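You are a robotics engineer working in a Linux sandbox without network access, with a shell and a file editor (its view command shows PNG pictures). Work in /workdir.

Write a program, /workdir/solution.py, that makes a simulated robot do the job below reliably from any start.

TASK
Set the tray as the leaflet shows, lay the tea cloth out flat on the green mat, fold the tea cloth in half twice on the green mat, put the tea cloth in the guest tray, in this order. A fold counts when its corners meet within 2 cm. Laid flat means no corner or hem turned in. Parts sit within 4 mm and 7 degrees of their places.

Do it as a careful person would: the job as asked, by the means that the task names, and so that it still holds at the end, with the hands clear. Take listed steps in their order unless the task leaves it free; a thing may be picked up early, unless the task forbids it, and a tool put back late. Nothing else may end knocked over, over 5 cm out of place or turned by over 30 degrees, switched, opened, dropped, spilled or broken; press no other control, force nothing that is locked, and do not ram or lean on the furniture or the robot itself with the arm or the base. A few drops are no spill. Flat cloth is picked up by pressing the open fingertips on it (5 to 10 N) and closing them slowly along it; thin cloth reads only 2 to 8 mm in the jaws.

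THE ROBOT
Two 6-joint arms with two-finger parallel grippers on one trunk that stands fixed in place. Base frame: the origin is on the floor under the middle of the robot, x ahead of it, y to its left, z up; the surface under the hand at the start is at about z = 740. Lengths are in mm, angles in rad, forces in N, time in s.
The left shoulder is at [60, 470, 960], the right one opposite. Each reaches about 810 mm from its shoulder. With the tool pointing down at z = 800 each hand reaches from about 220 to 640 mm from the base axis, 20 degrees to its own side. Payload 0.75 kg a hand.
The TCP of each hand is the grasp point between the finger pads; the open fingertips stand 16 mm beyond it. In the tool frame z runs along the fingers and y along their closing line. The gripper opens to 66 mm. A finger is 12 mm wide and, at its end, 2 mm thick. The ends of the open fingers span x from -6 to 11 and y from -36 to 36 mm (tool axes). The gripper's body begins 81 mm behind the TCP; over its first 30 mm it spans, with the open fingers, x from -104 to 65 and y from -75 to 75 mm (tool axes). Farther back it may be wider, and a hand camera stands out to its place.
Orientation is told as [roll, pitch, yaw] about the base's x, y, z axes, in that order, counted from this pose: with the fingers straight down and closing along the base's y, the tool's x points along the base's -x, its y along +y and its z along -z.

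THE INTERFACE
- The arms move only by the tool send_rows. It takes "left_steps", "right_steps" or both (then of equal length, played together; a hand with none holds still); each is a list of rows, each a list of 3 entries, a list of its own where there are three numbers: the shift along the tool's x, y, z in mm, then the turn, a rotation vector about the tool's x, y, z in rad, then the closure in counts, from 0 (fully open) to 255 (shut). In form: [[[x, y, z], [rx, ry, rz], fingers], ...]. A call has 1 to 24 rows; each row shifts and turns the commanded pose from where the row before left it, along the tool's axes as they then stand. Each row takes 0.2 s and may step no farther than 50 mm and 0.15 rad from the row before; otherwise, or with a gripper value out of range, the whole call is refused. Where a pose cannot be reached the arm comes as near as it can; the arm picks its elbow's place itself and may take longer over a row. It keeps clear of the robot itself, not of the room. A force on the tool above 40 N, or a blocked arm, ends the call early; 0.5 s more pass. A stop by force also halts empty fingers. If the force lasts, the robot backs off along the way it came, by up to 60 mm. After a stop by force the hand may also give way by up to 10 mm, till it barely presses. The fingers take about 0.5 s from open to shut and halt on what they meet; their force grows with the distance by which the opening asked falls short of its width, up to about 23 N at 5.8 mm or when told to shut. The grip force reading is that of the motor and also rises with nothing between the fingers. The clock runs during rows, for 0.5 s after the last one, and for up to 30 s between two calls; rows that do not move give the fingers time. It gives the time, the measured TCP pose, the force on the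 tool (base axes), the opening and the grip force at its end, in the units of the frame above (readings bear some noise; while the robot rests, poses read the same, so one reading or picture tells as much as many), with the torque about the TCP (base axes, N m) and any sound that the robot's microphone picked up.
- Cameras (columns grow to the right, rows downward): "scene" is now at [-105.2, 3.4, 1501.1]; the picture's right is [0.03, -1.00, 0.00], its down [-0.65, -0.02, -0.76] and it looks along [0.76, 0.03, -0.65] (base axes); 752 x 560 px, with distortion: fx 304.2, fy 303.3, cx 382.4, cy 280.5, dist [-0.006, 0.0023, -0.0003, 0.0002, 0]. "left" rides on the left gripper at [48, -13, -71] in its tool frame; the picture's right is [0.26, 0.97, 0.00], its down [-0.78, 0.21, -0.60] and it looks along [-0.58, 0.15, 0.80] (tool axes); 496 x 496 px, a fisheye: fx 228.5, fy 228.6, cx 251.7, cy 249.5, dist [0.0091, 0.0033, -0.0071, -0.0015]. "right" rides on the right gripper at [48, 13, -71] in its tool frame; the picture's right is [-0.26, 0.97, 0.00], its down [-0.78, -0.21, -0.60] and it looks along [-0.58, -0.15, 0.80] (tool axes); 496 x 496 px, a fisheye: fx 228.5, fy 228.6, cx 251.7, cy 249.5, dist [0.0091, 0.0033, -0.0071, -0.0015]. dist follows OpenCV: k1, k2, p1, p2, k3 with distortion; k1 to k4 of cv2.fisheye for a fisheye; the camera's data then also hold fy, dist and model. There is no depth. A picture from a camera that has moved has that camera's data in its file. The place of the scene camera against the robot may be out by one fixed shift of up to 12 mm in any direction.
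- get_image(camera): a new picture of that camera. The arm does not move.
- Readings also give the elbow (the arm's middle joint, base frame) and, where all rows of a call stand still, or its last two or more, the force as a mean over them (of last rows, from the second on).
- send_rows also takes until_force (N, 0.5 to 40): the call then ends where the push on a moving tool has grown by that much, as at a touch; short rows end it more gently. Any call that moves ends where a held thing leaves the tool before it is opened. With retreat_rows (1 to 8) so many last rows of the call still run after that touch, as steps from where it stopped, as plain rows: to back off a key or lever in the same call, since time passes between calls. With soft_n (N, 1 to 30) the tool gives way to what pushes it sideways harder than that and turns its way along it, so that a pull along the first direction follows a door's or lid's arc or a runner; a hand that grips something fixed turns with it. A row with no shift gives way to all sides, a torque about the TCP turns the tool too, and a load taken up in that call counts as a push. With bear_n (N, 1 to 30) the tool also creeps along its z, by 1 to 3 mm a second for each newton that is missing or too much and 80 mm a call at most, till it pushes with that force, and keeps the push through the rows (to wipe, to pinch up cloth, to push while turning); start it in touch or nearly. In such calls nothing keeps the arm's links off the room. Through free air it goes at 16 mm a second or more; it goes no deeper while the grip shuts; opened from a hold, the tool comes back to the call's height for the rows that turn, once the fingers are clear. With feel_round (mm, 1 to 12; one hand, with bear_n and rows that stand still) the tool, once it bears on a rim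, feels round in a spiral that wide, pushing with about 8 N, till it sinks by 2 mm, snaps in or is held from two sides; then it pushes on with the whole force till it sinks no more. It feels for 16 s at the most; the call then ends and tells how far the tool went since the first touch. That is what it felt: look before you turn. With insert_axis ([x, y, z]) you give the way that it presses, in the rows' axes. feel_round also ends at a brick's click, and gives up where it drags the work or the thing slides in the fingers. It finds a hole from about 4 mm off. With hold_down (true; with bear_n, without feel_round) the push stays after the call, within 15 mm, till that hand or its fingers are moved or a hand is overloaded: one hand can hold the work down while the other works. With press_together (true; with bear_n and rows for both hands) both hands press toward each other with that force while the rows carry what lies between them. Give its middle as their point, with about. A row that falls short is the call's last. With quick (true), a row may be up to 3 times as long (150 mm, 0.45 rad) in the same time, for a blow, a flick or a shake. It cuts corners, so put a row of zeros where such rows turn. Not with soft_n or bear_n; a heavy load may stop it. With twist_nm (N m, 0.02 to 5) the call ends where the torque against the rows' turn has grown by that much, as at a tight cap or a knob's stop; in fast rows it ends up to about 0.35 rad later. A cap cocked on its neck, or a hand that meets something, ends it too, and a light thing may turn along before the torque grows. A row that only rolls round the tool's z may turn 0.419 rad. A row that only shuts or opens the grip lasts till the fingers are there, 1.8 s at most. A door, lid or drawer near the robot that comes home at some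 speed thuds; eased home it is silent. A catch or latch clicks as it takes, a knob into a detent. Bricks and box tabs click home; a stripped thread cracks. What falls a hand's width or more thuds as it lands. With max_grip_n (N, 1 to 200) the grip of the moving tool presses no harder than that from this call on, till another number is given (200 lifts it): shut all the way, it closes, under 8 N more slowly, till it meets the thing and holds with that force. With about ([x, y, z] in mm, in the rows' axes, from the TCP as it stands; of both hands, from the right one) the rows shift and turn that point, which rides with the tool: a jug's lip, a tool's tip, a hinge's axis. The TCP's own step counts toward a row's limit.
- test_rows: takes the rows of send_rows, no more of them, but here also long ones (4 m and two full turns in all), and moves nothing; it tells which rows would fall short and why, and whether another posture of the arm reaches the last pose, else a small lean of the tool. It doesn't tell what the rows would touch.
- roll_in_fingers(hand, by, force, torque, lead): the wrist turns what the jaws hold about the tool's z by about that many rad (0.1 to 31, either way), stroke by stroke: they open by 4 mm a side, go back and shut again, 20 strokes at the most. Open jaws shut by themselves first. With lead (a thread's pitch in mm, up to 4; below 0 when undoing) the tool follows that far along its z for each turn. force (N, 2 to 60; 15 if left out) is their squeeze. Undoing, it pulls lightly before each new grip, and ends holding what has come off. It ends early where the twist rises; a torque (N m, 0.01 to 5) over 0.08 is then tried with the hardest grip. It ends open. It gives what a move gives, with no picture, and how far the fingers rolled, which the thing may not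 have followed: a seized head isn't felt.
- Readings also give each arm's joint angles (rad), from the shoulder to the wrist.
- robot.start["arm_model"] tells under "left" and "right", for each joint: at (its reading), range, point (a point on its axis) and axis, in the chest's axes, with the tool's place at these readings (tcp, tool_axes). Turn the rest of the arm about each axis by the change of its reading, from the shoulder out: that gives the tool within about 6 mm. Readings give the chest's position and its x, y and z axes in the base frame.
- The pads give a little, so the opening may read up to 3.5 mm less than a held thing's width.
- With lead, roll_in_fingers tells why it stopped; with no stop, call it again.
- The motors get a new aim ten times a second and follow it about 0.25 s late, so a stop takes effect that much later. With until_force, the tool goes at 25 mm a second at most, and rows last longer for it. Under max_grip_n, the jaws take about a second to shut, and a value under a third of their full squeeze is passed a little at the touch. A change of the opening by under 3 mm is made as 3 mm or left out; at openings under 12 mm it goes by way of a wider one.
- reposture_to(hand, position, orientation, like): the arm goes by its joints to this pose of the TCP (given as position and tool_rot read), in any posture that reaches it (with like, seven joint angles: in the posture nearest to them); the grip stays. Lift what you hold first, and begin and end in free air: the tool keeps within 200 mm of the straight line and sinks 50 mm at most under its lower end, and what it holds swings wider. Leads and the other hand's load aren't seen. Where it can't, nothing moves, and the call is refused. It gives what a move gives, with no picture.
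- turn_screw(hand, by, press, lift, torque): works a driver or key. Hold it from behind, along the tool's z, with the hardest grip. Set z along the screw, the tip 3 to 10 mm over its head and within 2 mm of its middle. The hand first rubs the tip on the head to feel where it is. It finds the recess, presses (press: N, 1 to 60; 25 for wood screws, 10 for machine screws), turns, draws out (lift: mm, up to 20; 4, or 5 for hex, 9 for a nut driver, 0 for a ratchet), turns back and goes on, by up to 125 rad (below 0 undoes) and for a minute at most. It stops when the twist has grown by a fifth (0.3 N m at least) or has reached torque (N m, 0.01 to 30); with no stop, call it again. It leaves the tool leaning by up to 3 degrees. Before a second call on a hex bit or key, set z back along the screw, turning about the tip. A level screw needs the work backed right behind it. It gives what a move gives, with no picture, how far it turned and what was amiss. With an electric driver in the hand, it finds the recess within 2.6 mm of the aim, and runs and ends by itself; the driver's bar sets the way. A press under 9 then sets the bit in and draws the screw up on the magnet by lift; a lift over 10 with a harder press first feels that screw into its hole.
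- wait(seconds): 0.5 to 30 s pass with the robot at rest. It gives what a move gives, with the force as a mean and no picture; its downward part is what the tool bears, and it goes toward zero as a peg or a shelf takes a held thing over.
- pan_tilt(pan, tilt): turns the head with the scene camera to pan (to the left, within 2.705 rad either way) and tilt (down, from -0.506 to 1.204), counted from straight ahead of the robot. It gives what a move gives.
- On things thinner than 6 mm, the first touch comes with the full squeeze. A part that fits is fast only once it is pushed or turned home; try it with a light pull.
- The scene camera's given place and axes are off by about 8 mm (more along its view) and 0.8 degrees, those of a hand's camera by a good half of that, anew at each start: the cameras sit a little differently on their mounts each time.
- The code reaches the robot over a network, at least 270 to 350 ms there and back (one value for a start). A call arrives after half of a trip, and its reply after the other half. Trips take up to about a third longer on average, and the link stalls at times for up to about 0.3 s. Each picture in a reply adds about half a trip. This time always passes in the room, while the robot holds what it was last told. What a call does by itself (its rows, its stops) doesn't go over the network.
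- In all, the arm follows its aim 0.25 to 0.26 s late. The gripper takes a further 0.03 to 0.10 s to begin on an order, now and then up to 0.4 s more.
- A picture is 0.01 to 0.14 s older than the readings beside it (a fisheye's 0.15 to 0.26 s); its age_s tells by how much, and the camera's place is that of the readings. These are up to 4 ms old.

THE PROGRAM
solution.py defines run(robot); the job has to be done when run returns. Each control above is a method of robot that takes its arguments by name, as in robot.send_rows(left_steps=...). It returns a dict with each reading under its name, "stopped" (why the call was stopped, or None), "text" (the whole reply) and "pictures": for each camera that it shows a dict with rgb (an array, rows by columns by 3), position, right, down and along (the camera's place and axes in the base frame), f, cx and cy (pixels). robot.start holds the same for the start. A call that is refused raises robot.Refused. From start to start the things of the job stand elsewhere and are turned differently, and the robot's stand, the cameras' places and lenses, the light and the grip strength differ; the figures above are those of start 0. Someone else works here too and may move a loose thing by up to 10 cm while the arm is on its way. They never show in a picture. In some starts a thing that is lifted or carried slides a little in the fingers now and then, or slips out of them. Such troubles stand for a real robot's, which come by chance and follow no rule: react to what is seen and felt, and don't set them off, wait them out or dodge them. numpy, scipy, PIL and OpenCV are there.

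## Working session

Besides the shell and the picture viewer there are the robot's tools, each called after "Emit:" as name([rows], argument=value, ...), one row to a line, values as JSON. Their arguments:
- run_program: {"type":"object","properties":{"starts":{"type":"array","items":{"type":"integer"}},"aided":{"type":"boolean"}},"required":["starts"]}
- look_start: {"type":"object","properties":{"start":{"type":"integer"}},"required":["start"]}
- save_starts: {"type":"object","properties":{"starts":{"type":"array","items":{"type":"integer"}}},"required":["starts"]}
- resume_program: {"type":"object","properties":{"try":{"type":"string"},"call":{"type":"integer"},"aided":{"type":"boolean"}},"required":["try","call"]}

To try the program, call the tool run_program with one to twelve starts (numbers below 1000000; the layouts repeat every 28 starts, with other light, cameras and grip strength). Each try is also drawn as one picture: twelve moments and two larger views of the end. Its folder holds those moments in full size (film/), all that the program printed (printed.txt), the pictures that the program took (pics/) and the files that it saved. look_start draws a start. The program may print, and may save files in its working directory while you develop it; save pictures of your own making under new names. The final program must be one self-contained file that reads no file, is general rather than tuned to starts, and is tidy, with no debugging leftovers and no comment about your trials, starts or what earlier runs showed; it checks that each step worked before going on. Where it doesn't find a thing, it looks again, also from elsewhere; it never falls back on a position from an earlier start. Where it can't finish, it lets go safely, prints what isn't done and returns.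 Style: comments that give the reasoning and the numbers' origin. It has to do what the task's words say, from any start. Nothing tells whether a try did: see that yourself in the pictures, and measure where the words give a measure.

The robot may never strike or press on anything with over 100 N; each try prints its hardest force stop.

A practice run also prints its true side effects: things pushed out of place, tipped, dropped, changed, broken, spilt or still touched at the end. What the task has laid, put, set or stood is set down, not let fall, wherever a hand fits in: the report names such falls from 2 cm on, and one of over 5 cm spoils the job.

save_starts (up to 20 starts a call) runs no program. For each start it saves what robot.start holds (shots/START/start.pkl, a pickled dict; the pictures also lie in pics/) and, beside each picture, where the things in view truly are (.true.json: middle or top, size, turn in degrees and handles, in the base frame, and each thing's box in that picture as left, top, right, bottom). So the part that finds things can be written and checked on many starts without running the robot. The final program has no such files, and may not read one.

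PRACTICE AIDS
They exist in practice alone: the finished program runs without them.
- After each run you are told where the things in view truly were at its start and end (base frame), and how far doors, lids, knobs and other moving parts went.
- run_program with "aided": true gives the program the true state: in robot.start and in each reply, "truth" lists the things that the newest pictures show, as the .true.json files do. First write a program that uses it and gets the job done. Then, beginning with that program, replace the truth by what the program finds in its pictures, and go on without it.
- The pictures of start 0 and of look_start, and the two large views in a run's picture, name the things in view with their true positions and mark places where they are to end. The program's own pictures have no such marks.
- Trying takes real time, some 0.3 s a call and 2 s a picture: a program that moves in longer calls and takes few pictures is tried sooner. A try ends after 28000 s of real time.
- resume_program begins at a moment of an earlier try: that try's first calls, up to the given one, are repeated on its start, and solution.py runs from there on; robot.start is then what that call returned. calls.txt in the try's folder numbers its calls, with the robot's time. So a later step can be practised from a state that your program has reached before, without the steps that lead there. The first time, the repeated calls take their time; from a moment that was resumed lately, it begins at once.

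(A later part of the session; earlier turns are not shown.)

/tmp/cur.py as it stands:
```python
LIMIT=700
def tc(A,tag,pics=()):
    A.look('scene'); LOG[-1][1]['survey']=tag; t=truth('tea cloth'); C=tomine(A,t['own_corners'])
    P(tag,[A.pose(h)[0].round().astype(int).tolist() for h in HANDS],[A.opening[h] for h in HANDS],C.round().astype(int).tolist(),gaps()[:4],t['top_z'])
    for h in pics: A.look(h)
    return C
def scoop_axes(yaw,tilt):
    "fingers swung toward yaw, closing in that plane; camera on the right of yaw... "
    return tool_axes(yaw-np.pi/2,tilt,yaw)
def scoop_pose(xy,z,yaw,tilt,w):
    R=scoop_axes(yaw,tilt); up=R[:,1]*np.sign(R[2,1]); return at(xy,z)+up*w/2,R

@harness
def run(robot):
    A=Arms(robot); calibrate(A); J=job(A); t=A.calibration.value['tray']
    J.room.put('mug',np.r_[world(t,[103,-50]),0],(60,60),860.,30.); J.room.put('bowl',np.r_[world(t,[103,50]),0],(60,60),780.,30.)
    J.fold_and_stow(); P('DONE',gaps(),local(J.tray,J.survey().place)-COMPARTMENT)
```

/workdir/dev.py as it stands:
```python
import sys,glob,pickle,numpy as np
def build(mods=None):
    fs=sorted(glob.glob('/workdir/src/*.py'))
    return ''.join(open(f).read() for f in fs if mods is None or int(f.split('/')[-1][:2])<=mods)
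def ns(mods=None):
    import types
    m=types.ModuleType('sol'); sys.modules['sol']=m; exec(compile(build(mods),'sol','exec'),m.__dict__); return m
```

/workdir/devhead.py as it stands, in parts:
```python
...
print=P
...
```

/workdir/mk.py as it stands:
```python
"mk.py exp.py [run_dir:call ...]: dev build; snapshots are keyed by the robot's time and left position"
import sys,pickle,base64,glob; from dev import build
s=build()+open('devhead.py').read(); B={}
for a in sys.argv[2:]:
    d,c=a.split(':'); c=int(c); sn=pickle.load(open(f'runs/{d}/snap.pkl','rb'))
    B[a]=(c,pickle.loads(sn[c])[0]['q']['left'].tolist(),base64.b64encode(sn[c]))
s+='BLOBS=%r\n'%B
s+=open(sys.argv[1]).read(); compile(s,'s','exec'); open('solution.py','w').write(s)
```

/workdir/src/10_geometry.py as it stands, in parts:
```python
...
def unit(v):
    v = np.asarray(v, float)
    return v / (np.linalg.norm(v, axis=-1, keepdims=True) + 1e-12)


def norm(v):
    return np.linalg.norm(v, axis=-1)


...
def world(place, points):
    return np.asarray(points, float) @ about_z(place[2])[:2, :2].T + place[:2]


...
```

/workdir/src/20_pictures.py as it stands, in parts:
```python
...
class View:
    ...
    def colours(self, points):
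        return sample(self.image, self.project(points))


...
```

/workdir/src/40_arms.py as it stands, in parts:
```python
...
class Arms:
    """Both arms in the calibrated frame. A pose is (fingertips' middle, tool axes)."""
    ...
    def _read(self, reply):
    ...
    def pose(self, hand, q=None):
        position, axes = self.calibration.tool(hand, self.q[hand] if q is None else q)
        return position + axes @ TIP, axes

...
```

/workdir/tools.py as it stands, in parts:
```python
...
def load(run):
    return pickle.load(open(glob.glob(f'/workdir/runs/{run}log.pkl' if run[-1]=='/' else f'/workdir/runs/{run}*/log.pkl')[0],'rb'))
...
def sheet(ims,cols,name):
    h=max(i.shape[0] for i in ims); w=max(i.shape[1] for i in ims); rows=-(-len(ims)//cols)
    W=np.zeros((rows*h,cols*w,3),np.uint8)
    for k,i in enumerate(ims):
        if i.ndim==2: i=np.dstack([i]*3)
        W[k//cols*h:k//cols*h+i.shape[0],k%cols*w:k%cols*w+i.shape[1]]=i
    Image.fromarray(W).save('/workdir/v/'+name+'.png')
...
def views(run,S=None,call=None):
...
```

View /workdir/v/a.png

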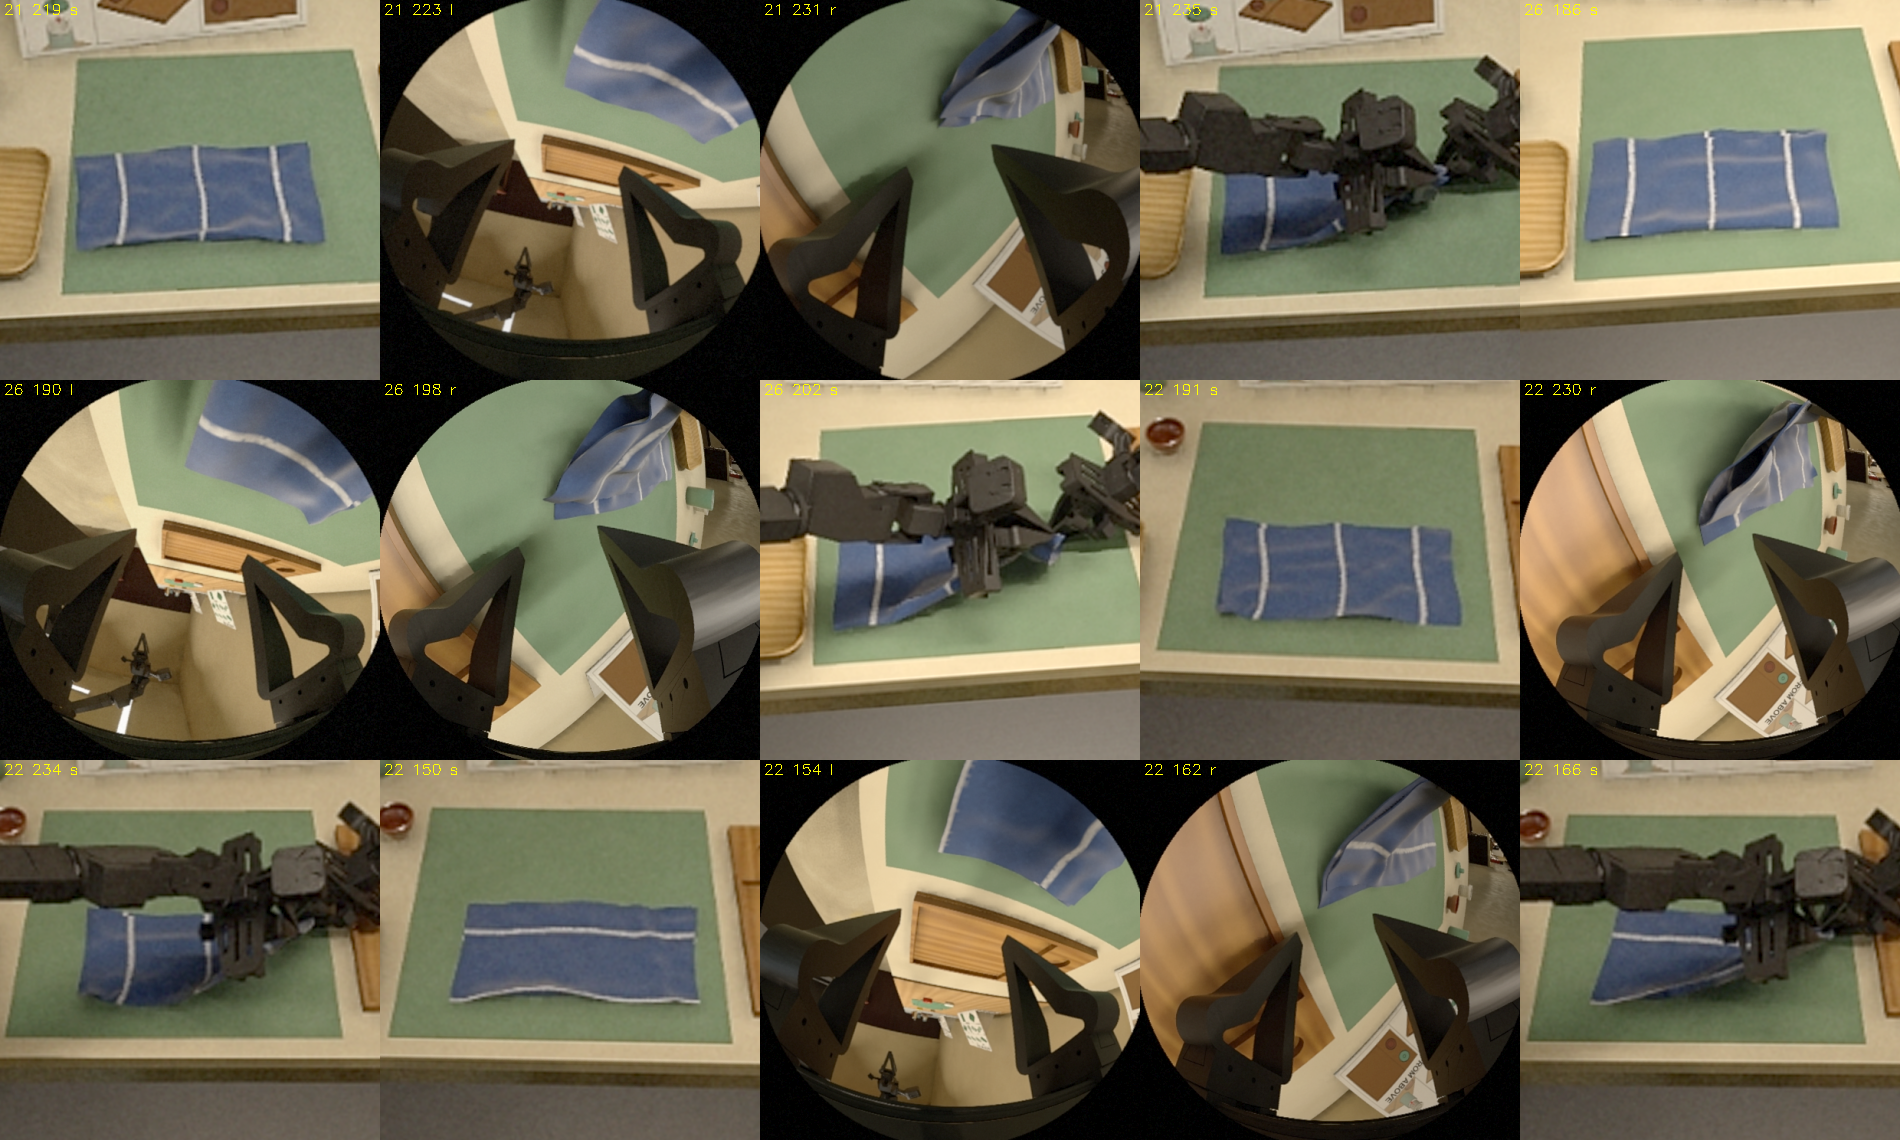

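```bash
cd /workdir; cat > t9.py <<'EOF'
from tools import *
import dev
S=dev.ns(); np.set_printoptions(precision=0,suppress=True,linewidth=200); ims=[]
for run,a,b,o in (('083_start21/',219,235,0),('083_start26/',186,202,0),('083_start22/',191,234,0),('082_start22/',2,18,148)):
    V,c,_=views(run,S); L=load(run); A=S.Arms.__new__(S.Arms); A.calibration=c; A.q={};A.opening={};A.force={}
    for i,(n,k,r) in enumerate(L[:b+1]):
        if 'left_position' in r: A._read(r)
        if i in V:
            T=V[i].truth
            if 'green mat' in T: m=T['green mat']['top'][:2]
            if i>=a and 'tea cloth' in T:
                C=np.array(T['tea cloth']['own_corners'],float); C[:,:2]=S.world(c.value['mat'],C[:,:2]-m); C=C[np.sort(np.argsort(C[:,1])[:2])]
                print(run,i+o,V[i].name,C.round().tolist(),'K',A.pose('left')[0],A.opening['left'],'S',A.pose('right')[0],A.opening['right'])
                if V[i].name=='right':
                    v=V[i]; P=C.mean(0)+[-40,10,25]; d=S.unit(P-v.position); ex=S.unit(np.cross(d,[0,0,1])); ey=np.cross(d,ex); g=np.mgrid[-90:90:.3,-90:90:.3]
                    im=(255*(np.clip(v.colours(P+g[1][...,None]*ex+g[0][...,None]*ey),0,255)/255)**.6).astype(np.uint8)
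                    for q in C:
                        u=q-v.position; u=u*S.norm(P-v.position)/(u@d)+v.position-P; cv2.circle(im,(int((u@ex+90)/.3),int((u@ey+90)/.3)),4,(255,0,0),1)
                    ims.append(im)
sheet(ims,3,'a')
EOF
python3 t9.py 2>&1
```

```text
083_start21/ 219 scene [[465.0, -175.0, 741.0], [472.0, -179.0, 752.0]] K [291. 641. 988.] 14.2 S [ 288. -640.  985.] 14.2
083_start21/ 223 left [[465.0, -175.0, 741.0], [472.0, -179.0, 752.0]] K [ 338. -162.  812.] 66.0 S [ 289. -641.  986.] 14.2
083_start21/ 231 right [[434.0, -183.0, 744.0], [424.0, -188.0, 757.0]] K [ 360. -144.  838.] 3.6 S [ 438. -221.  798.] 44.2
083_start21/ 235 scene [[435.0, -153.0, 750.0], [400.0, -142.0, 747.0]] K [ 360. -143.  840.] 3.6 S [ 417. -152.  747.] 1.9
083_start26/ 186 scene [[466.0, -185.0, 745.0], [472.0, -180.0, 741.0]] K [288. 639. 984.] 13.9 S [ 291. -639.  983.] 14.2
083_start26/ 190 left [[466.0, -185.0, 745.0], [472.0, -180.0, 741.0]] K [ 340. -162.  813.] 65.5 S [ 292. -640.  984.] 14.2
083_start26/ 198 right [[423.0, -192.0, 741.0], [444.0, -187.0, 741.0]] K [ 361. -147.  840.] 2.1 S [ 437. -222.  793.] 44.3
083_start26/ 202 scene [[430.0, -174.0, 766.0], [435.0, -187.0, 741.0]] K [ 363. -146.  842.] 2.1 S [ 423. -157.  748.] 1.7
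083_start22/ 191 scene [[470.0, -123.0, 741.0], [467.0, -123.0, 743.0]] K [290. 639. 985.] 13.4 S [ 290. -638.  984.] 13.9
083_start22/ 195 left [[470.0, -123.0, 741.0], [467.0, -123.0, 743.0]] K [ 334. -125.  815.] 65.6 S [ 290. -639.  985.] 13.9
083_start22/ 205 left [[475.0, -125.0, 742.0], [474.0, -124.0, 743.0]] K [ 335. -124.  820.] 65.8 S [ 291. -639.  986.] 13.9
083_start22/ 222 left [[466.0, -133.0, 741.0], [464.0, -132.0, 743.0]] K [ 337. -125.  820.] 66.0 S [ 291. -639.  986.] 13.9
083_start22/ 230 right [[457.0, -143.0, 742.0], [433.0, -147.0, 752.0]] K [ 358. -109.  837.] 2.0 S [ 432. -170.  796.] 43.8
083_start22/ 234 scene [[468.0, -123.0, 755.0], [448.0, -143.0, 772.0]] K [ 358. -109.  840.] 2.0 S [ 434. -117.  747.] 2.9
082_start22/ 150 scene [[471.0, -144.0, 743.0], [471.0, -136.0, 748.0]] K [290. 641. 989.] 14.3 S [ 290. -640.  986.] 14.1
082_start22/ 154 left [[471.0, -144.0, 743.0], [471.0, -136.0, 748.0]] K [ 348. -136.  817.] 65.6 S [ 291. -641.  987.] 14.1
082_start22/ 162 right [[448.0, -154.0, 741.0], [435.0, -144.0, 747.0]] K [ 359. -109.  837.] 10.1 S [ 442. -180.  795.] 44.0
082_start22/ 166 scene [[458.0, -144.0, 758.0], [444.0, -137.0, 766.0]] K [ 362. -107.  840.] 10.1 S [ 429. -122.  748.] 2.9
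```

View /workdir/v/a.png

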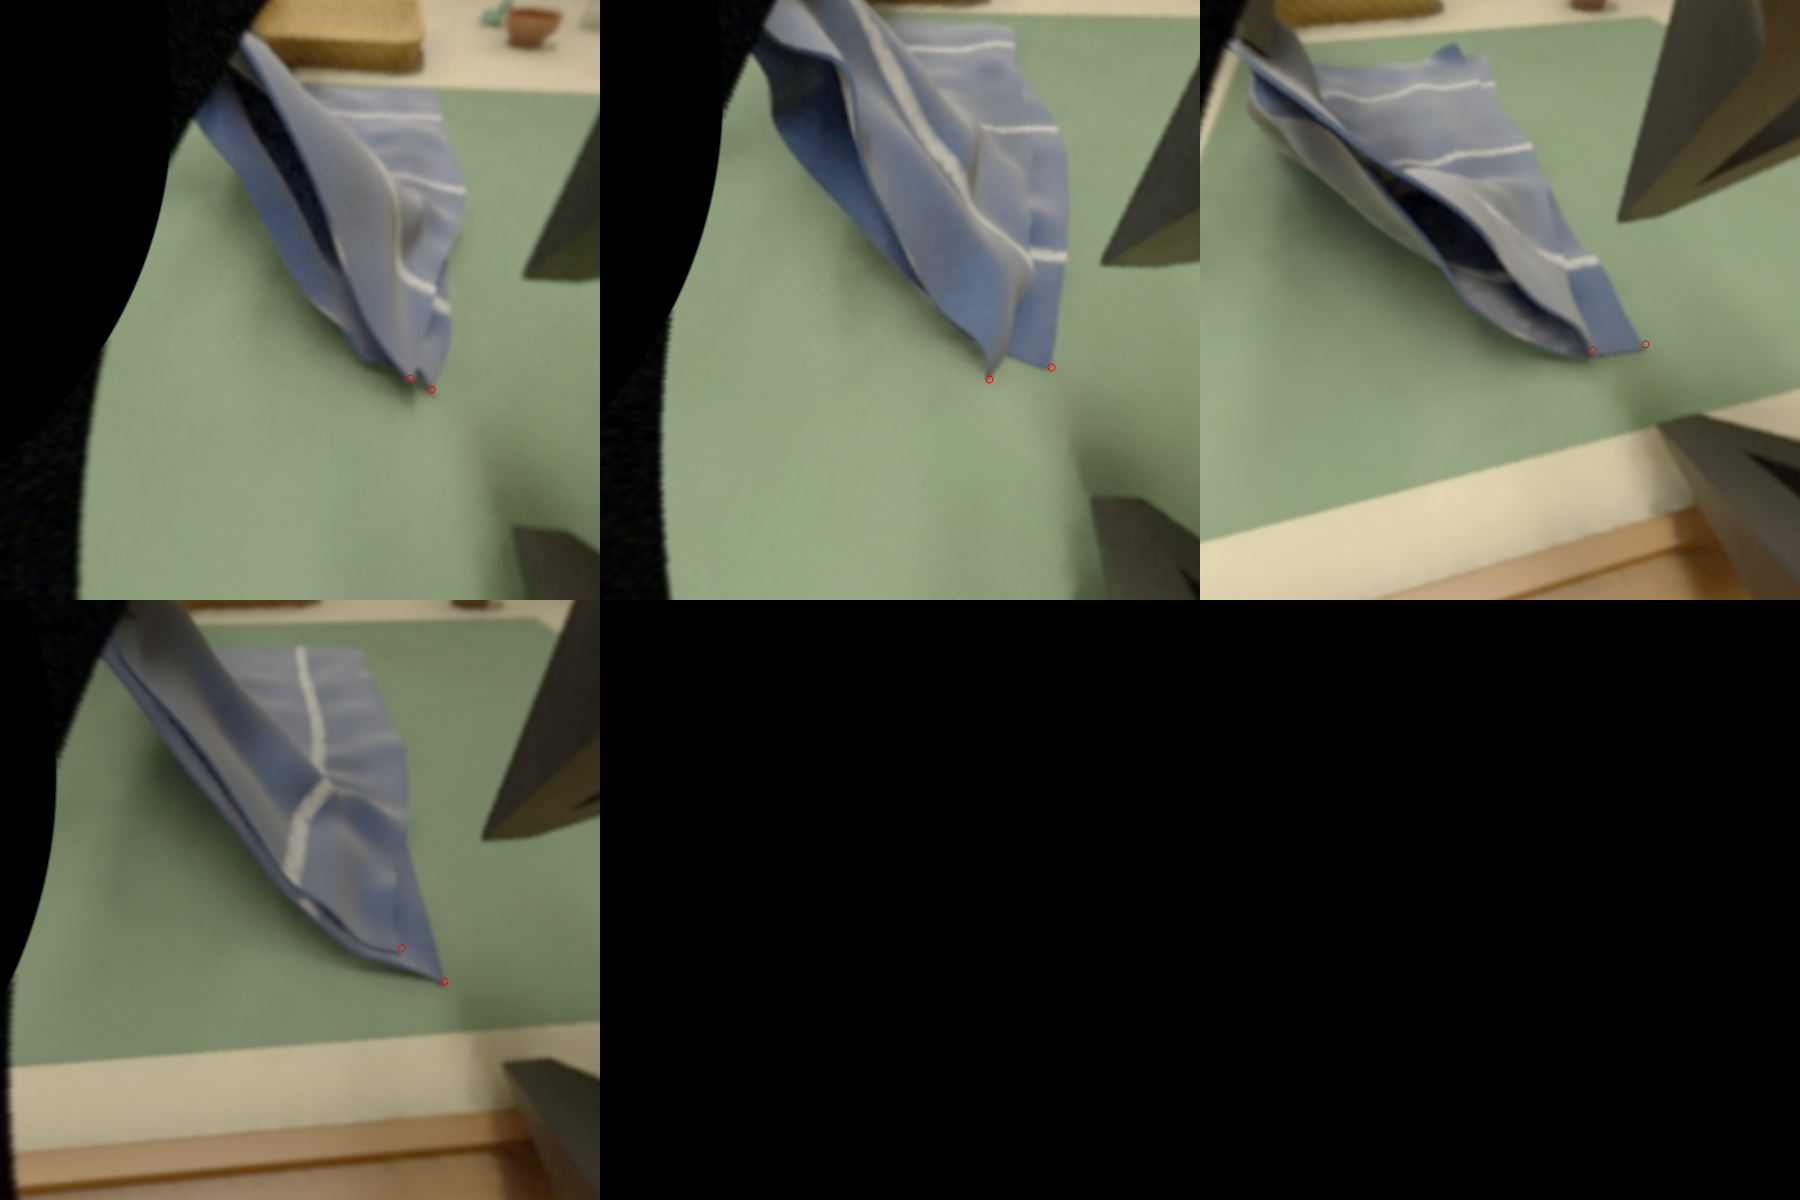

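```bash
cd /workdir && wc -l src/*.py devhead.py exp/common2.py exp/e61.py && cat exp/common2.py && cat exp/e61.py && cat go.sh
```

```text
   154 src/10_geometry.py
   162 src/20_pictures.py
   183 src/30_calibration.py
   314 src/40_arms.py
    98 src/50_room.py
   115 src/60_seeing_parts.py
   272 src/65_setting.py
   147 src/70_seeing_cloth.py
   244 src/80_cloth.py
   243 src/82_spreading.py
   290 src/84_folding.py
    78 src/86_cloth.py
    95 devhead.py
    38 exp/common2.py
     6 exp/e61.py
  2439 total
def tc(A,tag,pics=()):
    A.look('scene'); LOG[-1][1]['survey']=tag; t=truth('tea cloth'); C=tomine(A,t['own_corners'])
    P(tag,[A.pose(h)[0].round().astype(int).tolist() for h in HANDS],[A.opening[h] for h in HANDS],C.round().astype(int).tolist(),gaps()[:4],t['top_z'])
    for h in pics: A.look(h)
    return C
def scoop_axes(yaw,tilt):
    "fingers swung toward yaw, closing in that plane; camera on the right of yaw... "
    return tool_axes(yaw-np.pi/2,tilt,yaw)
def scoop_pose(xy,z,yaw,tilt,w):
    R=scoop_axes(yaw,tilt); up=R[:,1]*np.sign(R[2,1]); return at(xy,z)+up*w/2,R
def tp(A,name):
    t=truth(name); c=tomine(A,t['centre']); c[2]=t['foot_top_z'][0]; return c,t['tilt'],t['foot_top_z'][1]
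def ptraced(name):
    def f(self,*a,**k):
        P('>',name,'t',int(self.arms.reply['time']),*[x.name if isinstance(x,Part) else x for x in a if isinstance(x,(str,Part,Trouble))])
        if self.arms.reply['time']>globals().get('LIMIT',1e9): raise TimeoutError
        return getattr(Setting,name)(self,*a,**k)
    return f
_measure=Part.measure
def measure(part,view,spot,*a):
    r=_measure(part,view,spot,*a); LOG[-1][1]['survey']=part.name; LOG[-1][1]['guess']=spot; c,tilt,top=tp(ARMS[0],part.name)
    P('measure',part.name,'true',c,'tilt',tilt,'top',top,'guess',spot-c,'seen',None if r is None else r-c,part.inliers); return r
Part.measure=measure; ARMS=[]
class DevS(Setting):
    def survey(J,part):
        Setting.survey(J,part); P('survey',{p.name:((s-tp(J.arms,p.name)[0]).round().tolist(),tp(J.arms,p.name)[1]) for p,s in J.spots.items()}); snap(J.arms,things=J.room.things,spots={p.name:s for p,s in J.spots.items()},done=[p.name for p in J.done])
    def check_grip(J,hand,part):
        A=J.arms; A.look(hand); p,R=A.pose(hand); c,tilt,top=tp(A,part.name); P('grip',hand,A.opening[hand],'tilt %.2f'%np.arccos(-R[2,2]),'in hand',(c-p)@R,'part',c,tilt); Setting.check_grip(J,hand,part)
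    def release(J,hand,part,spot):
        A=J.arms; A.look(hand); c,tilt,top=tp(A,part.name); P('release',hand,'F',A.force[hand],'off',c-spot,tilt,top); Setting.release(J,hand,part,spot)
for n in ('recover','relay','seat','take','carry'): setattr(DevS,n,ptraced(n))
def setting(A,extra={}):
    ARMS[:]=[A]; room=Room(); room.put('tray',A.calibration.value['tray'],TRAY_SIZE,TRAY_TOP); room.things.update(extra.get('things',{})); J=DevS(A,room); byname={p.name:p for p in PARTS}
    J.spots={byname[n]:s for n,s in extra.get('spots',{}).items()}; J.done=[byname[n] for n in extra.get('done',[])]; return J
def layout(robot):
    c=[t for t in robot.start['truth'] if t['name']=='bamboo basket']
    return min(BASKETS,key=lambda k:norm(np.array(BASKETS[k])-c[0]['centre'][:2])) if c else 7
BASKETS={0:(418,321),1:(386,236),2:(368,294),3:(369,230),4:(385,255),5:(374,207),6:(383,272),8:(382,160),9:(378,328),10:(401,279),11:(394,220),12:(373,202),13:(379,234),14:(394,307),15:(348,253),16:(390,286),17:(387,272),18:(399,380),19:(368,185),20:(394,311),21:(380,235),22:(363,362),23:(356,79),24:(383,172),25:(348,158),26:(367,235),27:(422,222)}

@harness
def run(robot):
    A=Arms(robot); calibrate(A); J=job(A); t=A.calibration.value['tray']
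    J.room.put('mug',np.r_[world(t,[103,-50]),0],(60,60),860.,30.); J.room.put('bowl',np.r_[world(t,[103,50]),0],(60,60),780.,30.)
    J.fold_and_stow(); P('DONE',gaps(),local(J.tray,J.survey().place)-COMPARTMENT)
#!/bin/bash
# go.sh exp.py 'PARAMS' snaps...
f=$1; p=$2; shift 2; (echo "$p"; cat $f) > /tmp/cur.py; python3 mk.py /tmp/cur.py "$@"
```

```bash
cd /workdir && cat src/40_arms.py src/50_room.py
```

```text
# ------------------------------------------------------------------ motion
# A joint comes to rest short of its aim by its friction, and the shoulder and elbow sag.
# Both were read off joint angles against commands and are added to the aim beforehand.

FRICTION = np.array([2.3, 12.5, 7.0, 2.5, 3.0, 2.5]) * 1e-3     # rad
TAKE_UP = np.array([2.0, 2.0, 5.0, 4.0, 4.0, 4.0]) * 1e-3       # travel over which it is added
STIFFNESS = 2.0                         # N per mm that the aim lies below a surface
FULL_OPEN = 66.0
FAST, STEADY, SLOW = 34.0, 20.0, 8.0    # mm a row
TRUNK_FRONT, TRUNK_SIDE = 183.0, 330.0  # the robot keeps its wrists out of this space
TURN_ARM = 300.0                        # a turn of 1 rad counts as so many mm of path


def sag(hand, q):
    elbow, wrist = (norm((p - SHOULDER[hand])[:2]) for p in forward(hand, q)[2:])
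    return np.array([0, 2.3e-5 * (elbow + 1.4 * wrist), 2.7e-5 * (wrist - elbow), 0, 0, 0])


def between(a, b, share):
    """The pose that share of the way from pose a to pose b."""
    return a[0] + share * (b[0] - a[0]), a[1] @ turn(share * turn_of(a[1].T @ b[1]))


class Arms:
    """Both arms in the calibrated frame. A pose is (fingertips' middle, tool axes)."""

    def __init__(self, robot):
        self.robot = robot
        self.calibration = Calibration(np.zeros(3), np.zeros(3))
        self.q, self.opening, self.force = {}, {}, {}
        self._read(robot.start)
        self.aim = {hand: self.q[hand] - sag(hand, self.q[hand]) for hand in HANDS}
        self.closure = {hand: 0 for hand in HANDS}

    def _read(self, reply):
        self.reply = reply
        for hand in HANDS:
            axes = Rotation.from_euler("xyz", reply[hand + "_tool_rot"]).as_matrix() @ tool_axes(0.0)
            q = inverse(hand, np.array(reply[hand + "_position"], float), axes)
            read = np.array(reply[hand + "_joint angles"])[[0, 1, 3, 4, 5, 6]] * JOINT_SIGN[hand]
            self.q[hand] = q if q is not None and abs(q - read).max() < 0.02 else read
            self.opening[hand] = reply[hand + "_grip_width"]
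            self.force[hand] = np.array(reply.get(hand + "_mean force", reply[hand + "_contact_force"]))

    def pose(self, hand, q=None):
        position, axes = self.calibration.tool(hand, self.q[hand] if q is None else q)
        return position + axes @ TIP, axes

    def joints(self, hand, pose):
        return self.calibration.joints(hand, pose[0] - pose[1] @ TIP, pose[1])

    def look(self, camera):
        view = View(camera, self.robot.get_image(camera=camera)["pictures"][camera])
        view.opening = self.opening.get(camera)
        view.image *= self.calibration.gain.get(camera, 1)
        return self.calibration.place(view)

    def _send(self, aims, bearable="as was asked", **options):
        """Play joint aims, one a row and hand. Returns whether it was stopped for the bearable reason."""
        count = len(next(iter(aims.values())))
        size = int(np.ceil(count / np.ceil(count / 24)))
        for first in range(0, count, size):
            steps = {}
            for hand, series in aims.items():
                steps[hand + "_steps"] = rows = []
                position, axes = forward(hand, self.aim[hand])[:2]
                for aim, closure in series[first:first + size]:
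                    ahead, turned = forward(hand, aim)[:2]
                    shift, twist = (ahead - position) @ axes, turn_of(axes.T @ turned)
                    rows.append([shift.round(3).tolist(), twist.round(5).tolist(), int(closure)])
                    position, axes, self.aim[hand], self.closure[hand] = ahead, turned, aim, closure
            reply = self.robot.send_rows(**steps, **options)
            self._read(reply)
            if reply["stopped"]:
                for hand in aims:       # a stop sets the command to the measured pose
                    self.aim[hand] = self.q[hand].copy()
                if bearable not in reply["stopped"]:
                    raise Trouble("a move was " + reply["stopped"].split(";")[0])
                return True
            short = re.findall(r"short by ([\d.]+) mm", reply["text"])
            if short:
                for hand in aims:       # the command now lies where the arm got to
                    self.aim[hand] = self.q[hand] - sag(hand, self.q[hand])
                if max(map(float, short)) > 12:
                    raise Trouble("an arm fell short of its aim")
        return False

    def _track(self, hand, poses, lengths, shares):
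        """Joint angles at those shares of a chain of straight lines from the present pose."""
        chain = [self.pose(hand)] + poses
        ends = np.r_[0, np.cumsum(lengths)]
        track = []
        for s in shares * ends[-1]:
            i = min(np.searchsorted(ends, s, "right"), len(poses)) - 1
            track.append(self.joints(hand, between(chain[i], chain[i + 1], (s - ends[i]) / lengths[i])))
        if track[-1] is None:
            raise Trouble("the %s hand can't reach %s" % (hand, poses[-1][0].round()))
        # Where the line leaves the arm's range, the joints go straight across the gap.
        track = [self.q[hand]] + track
        known = [i for i, q in enumerate(track) if q is not None]
        return np.array([np.interp(np.arange(1, len(track)), known, [track[i][j] for i in known])
                         for j in range(6)]).T

    def _lengths(self, hand, poses):
        chain = [self.pose(hand)] + poses
        return [max(norm(b[0] - a[0]), TURN_ARM * norm(turn_of(a[1].T @ b[1])), 1e-3)
                for a, b in zip(chain, chain[1:])]

    def move(self, paths, speed=FAST, opening=None, free=True, **options):
        """Move hands through poses: paths is {hand: pose or list of poses}. Paths with equally
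        many poses keep step. opening is one width, or two between which it changes on the way.
        free says that the hands end clear of everything."""
        paths = {hand: path if isinstance(path, list) else [path] for hand, path in paths.items()}
        lengths = {hand: self._lengths(hand, path) for hand, path in paths.items()}
        if len({len(path) for path in paths.values()}) == 1:
            lengths = dict.fromkeys(paths, np.max(list(lengths.values()), 0))
        length = max(sum(legs) for legs in lengths.values())
        count = int(np.ceil(length / speed))
        for _ in range(9):
            # Ease in and out, so that nothing swings and the joints end on their friction's edge.
            pace = np.ones(count)
            if length > 8:
                pace = np.r_[0.5, pace[1:], 0.55, 0.25]
            shares = np.cumsum(pace) / pace.sum()
            tracks = {hand: self._track(hand, path, lengths[hand], shares) for hand, path in paths.items()}
            aims, leans = {}, {}
            for hand, track in tracks.items():
                closures = [self.closure[hand] if opening is None else
                            self.counts(np.interp(share, (0, 1), np.broadcast_to(opening, 2))) for share in shares]
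                before = self.q[hand]
                lean = np.clip((self.aim[hand] + sag(hand, before) - before) / FRICTION, -1, 1)
                aims[hand], sure = [], np.zeros(6)
                for q, closure in zip(track, closures):
                    lean = np.clip(lean + (q - before) / TAKE_UP, -1, 1)
                    sure = np.where((q - before) * lean >= 0, sure + abs(q - before), 0)
                    aims[hand].append((q - sag(hand, q) + lean * FRICTION, closure))
                    before = q
                leans[hand] = lean, sure > 2 * TAKE_UP
            if all(self._within_a_row(hand, aims[hand]) for hand in aims):
                break
            count += 1 + count // 4
        else:
            raise Trouble("a wrist would have to spin round on the way")
        gaps = [hands_apart([self.pose(hand, tracks[hand][i] if hand in tracks else None) for hand in HANDS])
                for i in range(len(shares))]
        if min(gaps) < min(-4.0, gaps[0] - 1):      # the model is some 15 mm too fat
            raise Crowded()
        stopped = self._send(aims, **options)
        if free and not stopped:
            # What a joint still lacks is a steady error of the aim; later moves make up for it.
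            for hand, (lean, moved) in leans.items():
                resting = self.q[hand] - sag(hand, self.q[hand]) + lean * FRICTION
                self.aim[hand] = np.where(moved, resting, self.aim[hand])
        return stopped

    def _within_a_row(self, hand, aims):
        poses = [forward(hand, aim)[:2] for aim in [self.aim[hand]] + [a[0] for a in aims]]
        return all(norm(b[0] - a[0]) < 49 and norm(turn_of(a[1].T @ b[1])) < 0.147
                   for a, b in zip(poses, poses[1:]))

    def centre(self, targets, offset=np.zeros(3), within=0.7):
        """Bring the fingertips, or a point at that offset from them in the tool's axes, over
        {hand: (x, y)}. Only the arm's foot and the wrist turn: they have little friction."""
        def spot(hand, q):
            position, axes = self.calibration.tool(hand, q)
            return (position + axes @ (TIP + offset))[:2]

        for _ in range(4):
            aims = {}
            for hand, target in targets.items():
                here = spot(hand, self.q[hand])
                if norm(target[:2] - here) > within:
                    joints = np.eye(6)[[0, 4]]
                    levers = np.array([spot(hand, self.q[hand] + 1e-3 * j) - here for j in joints]) / 1e-3
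                    change = np.linalg.solve(levers.T, target[:2] - here) @ joints
                    aims[hand] = [(self.aim[hand] + np.clip(1.1 * change, -0.03, 0.03), self.closure[hand])]
            if not aims:
                break
            self._send(aims)

    @staticmethod
    def counts(opening):
        return int(round(255 * (1 - np.clip(opening / FULL_OPEN, 0, 1))))

    def grip(self, hands, openings, **options):
        """Rows that stand still and take the fingers through these openings (mm)."""
        self._send({hand: [(self.aim[hand], self.counts(w)) for w in openings] for hand in hands}, **options)

    def glide(self, hands, openings):
        """The same at an even 0.2 s a row: a slight roll to and fro keeps rows from waiting."""
        roll = np.array([0, 0, 0, 0, 0, 0.002])
        aims = {hand: self.aim[hand] for hand in hands}
        rows = {hand: [(aims[hand] + i % 2 * roll, self.counts(w)) for i, w in enumerate(openings)] for hand in hands}
        # Cloth that brushes the pads while it buckles can count as a thing that got lost.
        if self._send(rows, "left the tool"):
            self._send({hand: rows[hand][-1:] for hand in hands}, "left the tool")

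    def press(self, hands, force):
        """With the fingertips on something, shift their aim until they push with about that force.
        Returns how far each aim was raised."""
        raised = dict.fromkeys(hands, 0.0)
        for _ in range(5):
            aims = {}
            for hand in hands:
                step = np.clip((self.force[hand][2] - force) / STIFFNESS, -4, 3)
                position, axes = forward(hand, self.aim[hand])[:2]
                aim = inverse(hand, position + step * UP, axes)
                if abs(step) > 1.2 and aim is not None:
                    aims[hand] = [(aim, self.closure[hand])]
                    raised[hand] += step
            if not aims:
                break
            self._send(aims)
        return raised

    def reaches(self, hand, pose):
        """Whether the pose leaves every joint room for corrections."""
        q = self.joints(hand, pose)
        if q is None or (q < JOINT_LOW + 0.09).any() or (q > JOINT_HIGH - 0.06).any():
            return False
        wrist = forward(hand, q)[3]
        return wrist[0] > TRUNK_FRONT or abs(wrist[1]) > TRUNK_SIDE

    def swung(self, hand, point, axes, least=0.0, most=1.3):
        """A pose at point: these axes with the fingers swung away from the shoulder (close by,
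        toward it) just as far as the reach needs. None if there is none."""
        outward = bearing(point - SHOULDER[hand])
        for tilt in sorted(np.arange(least - 0.6, most + 1e-6, 0.03), key=lambda tilt: abs(tilt - least)):
            pose = np.array(point, float), turn(tilt * np.array([np.sin(outward), -np.cos(outward), 0])) @ axes
            if self.reaches(hand, pose):
                return pose
        return None

    def reaching(self, hand, point, yaw=None, least=0.0, most=1.0):
        """The same from upright fingers."""
        yaw = bearing(point - SHOULDER[hand]) if yaw is None else yaw
        return self.swung(hand, point, tool_axes(yaw), least, most)

    def shift(self, hands, ways, speed):
        """Move hands through the offsets ways(tool axes) from where they are, as far as they reach."""
        paths = {}
        for hand in hands:
            point, axes = self.pose(hand)
            path = [self.swung(hand, point + way, axes) for way in ways(axes)]
            if any(path):
                paths[hand] = [pose for pose in path if pose]
        if paths:
            self.move(paths, speed)

    def parked(self, hand):
        """Beside the table's middle, where the hand hides nothing from the scene camera."""
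        return np.array([290.0, 640.0 * SIDE[hand], 985.0]), tool_axes(0.0)

    def park(self, hands=HANDS):
        paths = {}
        for hand in hands:
            position, axes = self.pose(hand)
            # Up first: at 900 the fingertips clear all that stands on the table.
            rise = self.swung(hand, at(position, 900.0), axes) if position[2] < 880 else None
            paths[hand] = ([rise] if rise else []) + [self.parked(hand)]
        # Hands that are in each other's way go one by one; where rising would meet, straight out.
        for order in ([hands], [hands[:1], hands[1:]], [hands[1:], hands[:1]]):
            for first in (0, -1):
                try:
                    for group in filter(None, order):
                        self.move({hand: paths[hand][first:] for hand in group})
                    return
                except Crowded:
                    pass
        raise Crowded()


def calibrate(arms):
    """Find mat and tray, and fit the errors of arms and cameras."""
    arms.park()
    for pan, tilt in ((0.0, 0.85), (0.0, 0.7), (0.25, 0.95), (-0.25, 0.95)):
        arms.robot.pan_tilt(pan=pan, tilt=tilt)
        arms.robot.wait(seconds=0.5)
        scene = arms.look("scene")
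        mat, tray = find_mat_and_tray(scene)
        if mat is not None and tray is not None:
            break
    else:
        raise Trouble("the green mat or the guest tray was not found")
    calibration = arms.calibration = Calibration(mat, tray)
    views = {"scene": [scene], "left": [], "right": []}
    # Each hand looks at the edges from places and turns that move every joint. Entries:
    # x from the mat's middle, y from it toward the hand's side, height, yaw inward, tilt.
    near_mat = [(-160, 40, 980, 0.2, 0.0), (-60, 20, 900, 0.9, 0.4), (-150, 0, 890, -0.1, 0.0)]
    aside = [(-130, 290, 960, 0.5, 0.0), (0, 270, 900, 0.8, 0.0), (-140, 250, 900, 0.0, 0.35)]
    for first in HANDS:
        for stations in zip(near_mat, aside):
            poses = {}
            for hand in HANDS:
                x, y, z, yaw, tilt = stations[hand != first]
                point = at(mat[:2] + [x, y * SIDE[hand]], z)
                point[0] = np.clip(point[0], 280, 430)      # short of the leaflet
                poses[hand] = arms.reaching(hand, point, -yaw * SIDE[hand], tilt)
            arms.move({hand: pose for hand, pose in poses.items() if pose})
            arms.grip(HANDS, [FULL_OPEN])
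            for hand in HANDS:
                views[hand].append(arms.look(hand))
    for series in views.values():
        calibration.balance(series)
        for view in series:
            calibration.add(view)
    fitted = calibration.solve()
    calibration.sightings = []
    for hand in HANDS:
        if fitted.get((hand, "mat"), 0) < 200 or fitted.get((hand, "fingers"), 0) < 100:
            raise Trouble("the %s hand's camera could not be calibrated" % hand)
    return fitted



# --------------------------------------------------------------- obstacles

BASKET_SIZE = np.array([180.0, 200.0])
BASKET_TOP = TABLE + 30.0
BASKET_FLOOR = TABLE + 5.0
LEAFLET_TOP = TABLE + 270.0
SPARE = {"basket": 7.0}     # known from the scene camera alone, and light enough to be swept away


# The gripper as boxes in its tool frame, from its silhouettes: the fingers' rails, the block
# on its stalk, the camera, the motor with the wrist.
HAND_BOXES = np.array([[[-38, -77, -112], [30, 77, -64]], [[-116, -30, -138], [-30, 30, -94]],
                       [[28, -28, -112], [66, 28, -55]], [[-42, -42, -235], [46, 42, -110]]]) - TIP
HAND_BODY = np.concatenate([np.stack(np.meshgrid(*(np.linspace(a, b, 2 + int((b - a) / 24)) for a, b in box.T)), -1)
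                           .reshape(-1, 3) for box in HAND_BOXES])


def hand_points(opening):
    """Points all over a hand in its tool axes, counted from the fingertips' middle. A finger
    widens from 12 x 2 mm at its end to about 44 x 42 mm at the body."""
    fingers = [[x - TIP[0], s * (opening / 2 + y), -back] for back in (0, 8, 16, 26, 38, 52, 68, 84)
               for x in (max(-1.5 - 0.38 * back, -22), 3.5, min(8.5 + 0.2 * back, 22))
               for y in (0, 2 + back / 2) for s in (-1, 1)]
    return np.concatenate([HAND_BODY, fingers])


def hands_apart(poses):
    """The gap between the two grippers at these poses."""
    if norm(poses[0][0] - poses[1][0]) > 450:
        return 100.0
    gaps = []
    for (position, axes), (other, other_axes) in (poses, poses[::-1]):
        points = ((position + hand_points(50.0) @ axes.T - other) @ other_axes)[:, None]
        beyond = np.maximum(HAND_BOXES[:, 0] - points, points - HAND_BOXES[:, 1])
        gaps.append((norm(np.maximum(beyond, 0)) + np.minimum(beyond.max(-1), 0)).min())
    return min(*gaps, 100.0)


class Room:
    """What stands on the table, each thing as an upright box with rounded corners."""

    def __init__(self):
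        self.things = {}
        self.put("deck", (-130, 0, 0), (600, 1600), 845.0)     # the robot's own, as the hand cameras show it

    def put(self, name, place, size, top, rounding=0.0):
        self.things[name] = np.array(place, float), np.array(size) / 2 - rounding, top, rounding

    def beside(self, name, points):
        """How far points lie outside a thing, seen from above."""
        if name not in self.things:
            return np.full(np.shape(points)[:-1], np.inf)
        place, half, _, rounding = self.things[name]
        beyond = abs(local(place, points)) - half
        return norm(np.maximum(beyond, 0)) + np.minimum(beyond.max(-1), 0) - rounding

    def distance(self, points, skip=()):
        """The least gap between any of the points and any thing."""
        return min((np.maximum(self.beside(name, points) - SPARE.get(name, 0), points[..., 2] - thing[2]).min()
                    for name, thing in self.things.items() if name not in skip), default=np.inf)

    def clearance(self, pose, opening, skip=()):
        """The gap that a hand leaves to the things, and its body to the table."""
        points = pose[0] + hand_points(opening) @ pose[1].T
        return min(self.distance(points, skip), points[:len(HAND_BODY), 2].min() - TABLE)

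    def lift(self, points, skip=()):
        """How far points have to rise to pass 10 mm over all that lies within 12 mm of them."""
        return max(np.where(self.beside(name, points) < 12 + SPARE.get(name, 0), thing[2] + 10 - points[:, 2], 0).max()
                   for name, thing in self.things.items() if name not in skip)

    def find_basket(self, scene, tray):
        """By its size. Cloth in it hides stretches of the rim, so it is also tried with the cloth."""
        plan = Plan(scene, (480, 100), (560, 1100), BASKET_TOP - 5, 2.0)
        elsewhere = (abs(local(tray, plan.grid)) < TRAY_SIZE / 2 + 30).all(-1) | (self.beside("leaflet", plan.grid) < 0)
        bamboo = opened(is_bamboo(plan.image) & ~elsewhere, 2)
        for mask in (bamboo, closed(bamboo | cloth_mask(plan), 3)):
            for outline in plan.blobs(mask, 1500):
                place, size = box_of(outline)
                within = (abs(local(place, plan.grid)) < size / 2).all(-1)
                if (abs(np.sort(size) - BASKET_SIZE) < 22).all() and bamboo[within].mean() > 0.05:
                    self.put("basket", place, np.maximum(size, BASKET_SIZE[np.argsort(size)]), BASKET_TOP, 25.0)
                    return

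    def find_leaflet(self, scene, mat):
        """The leaflet leans back from its foot, which is the near border of the big pale patch."""
        plan = Plan(scene, mat[:2] + [290, 0], (320, 900), TABLE, 2.0)
        for outline in plan.blobs(opened(is_pale(plan.image), 3), 15000)[:1]:
            ys = np.unique(outline[:, 1])
            xs = np.array([outline[outline[:, 1] == y, 0].min() for y in ys])
            half = len(ys) // 2
            slope = np.median((xs[half:2 * half] - xs[:half]) / (ys[half:2 * half] - ys[:half]))
            foot = np.median(xs - slope * ys)
            ends = np.percentile(ys[abs(xs - slope * ys - foot) < 12], [0, 100])
            place = np.array([foot + slope * ends.mean(), ends.mean(), -np.arctan(slope)])
            self.put("leaflet", np.r_[world(place, [90, 0]), place[2]], (180, np.ptp(ends) + 10), LEAFLET_TOP)
```

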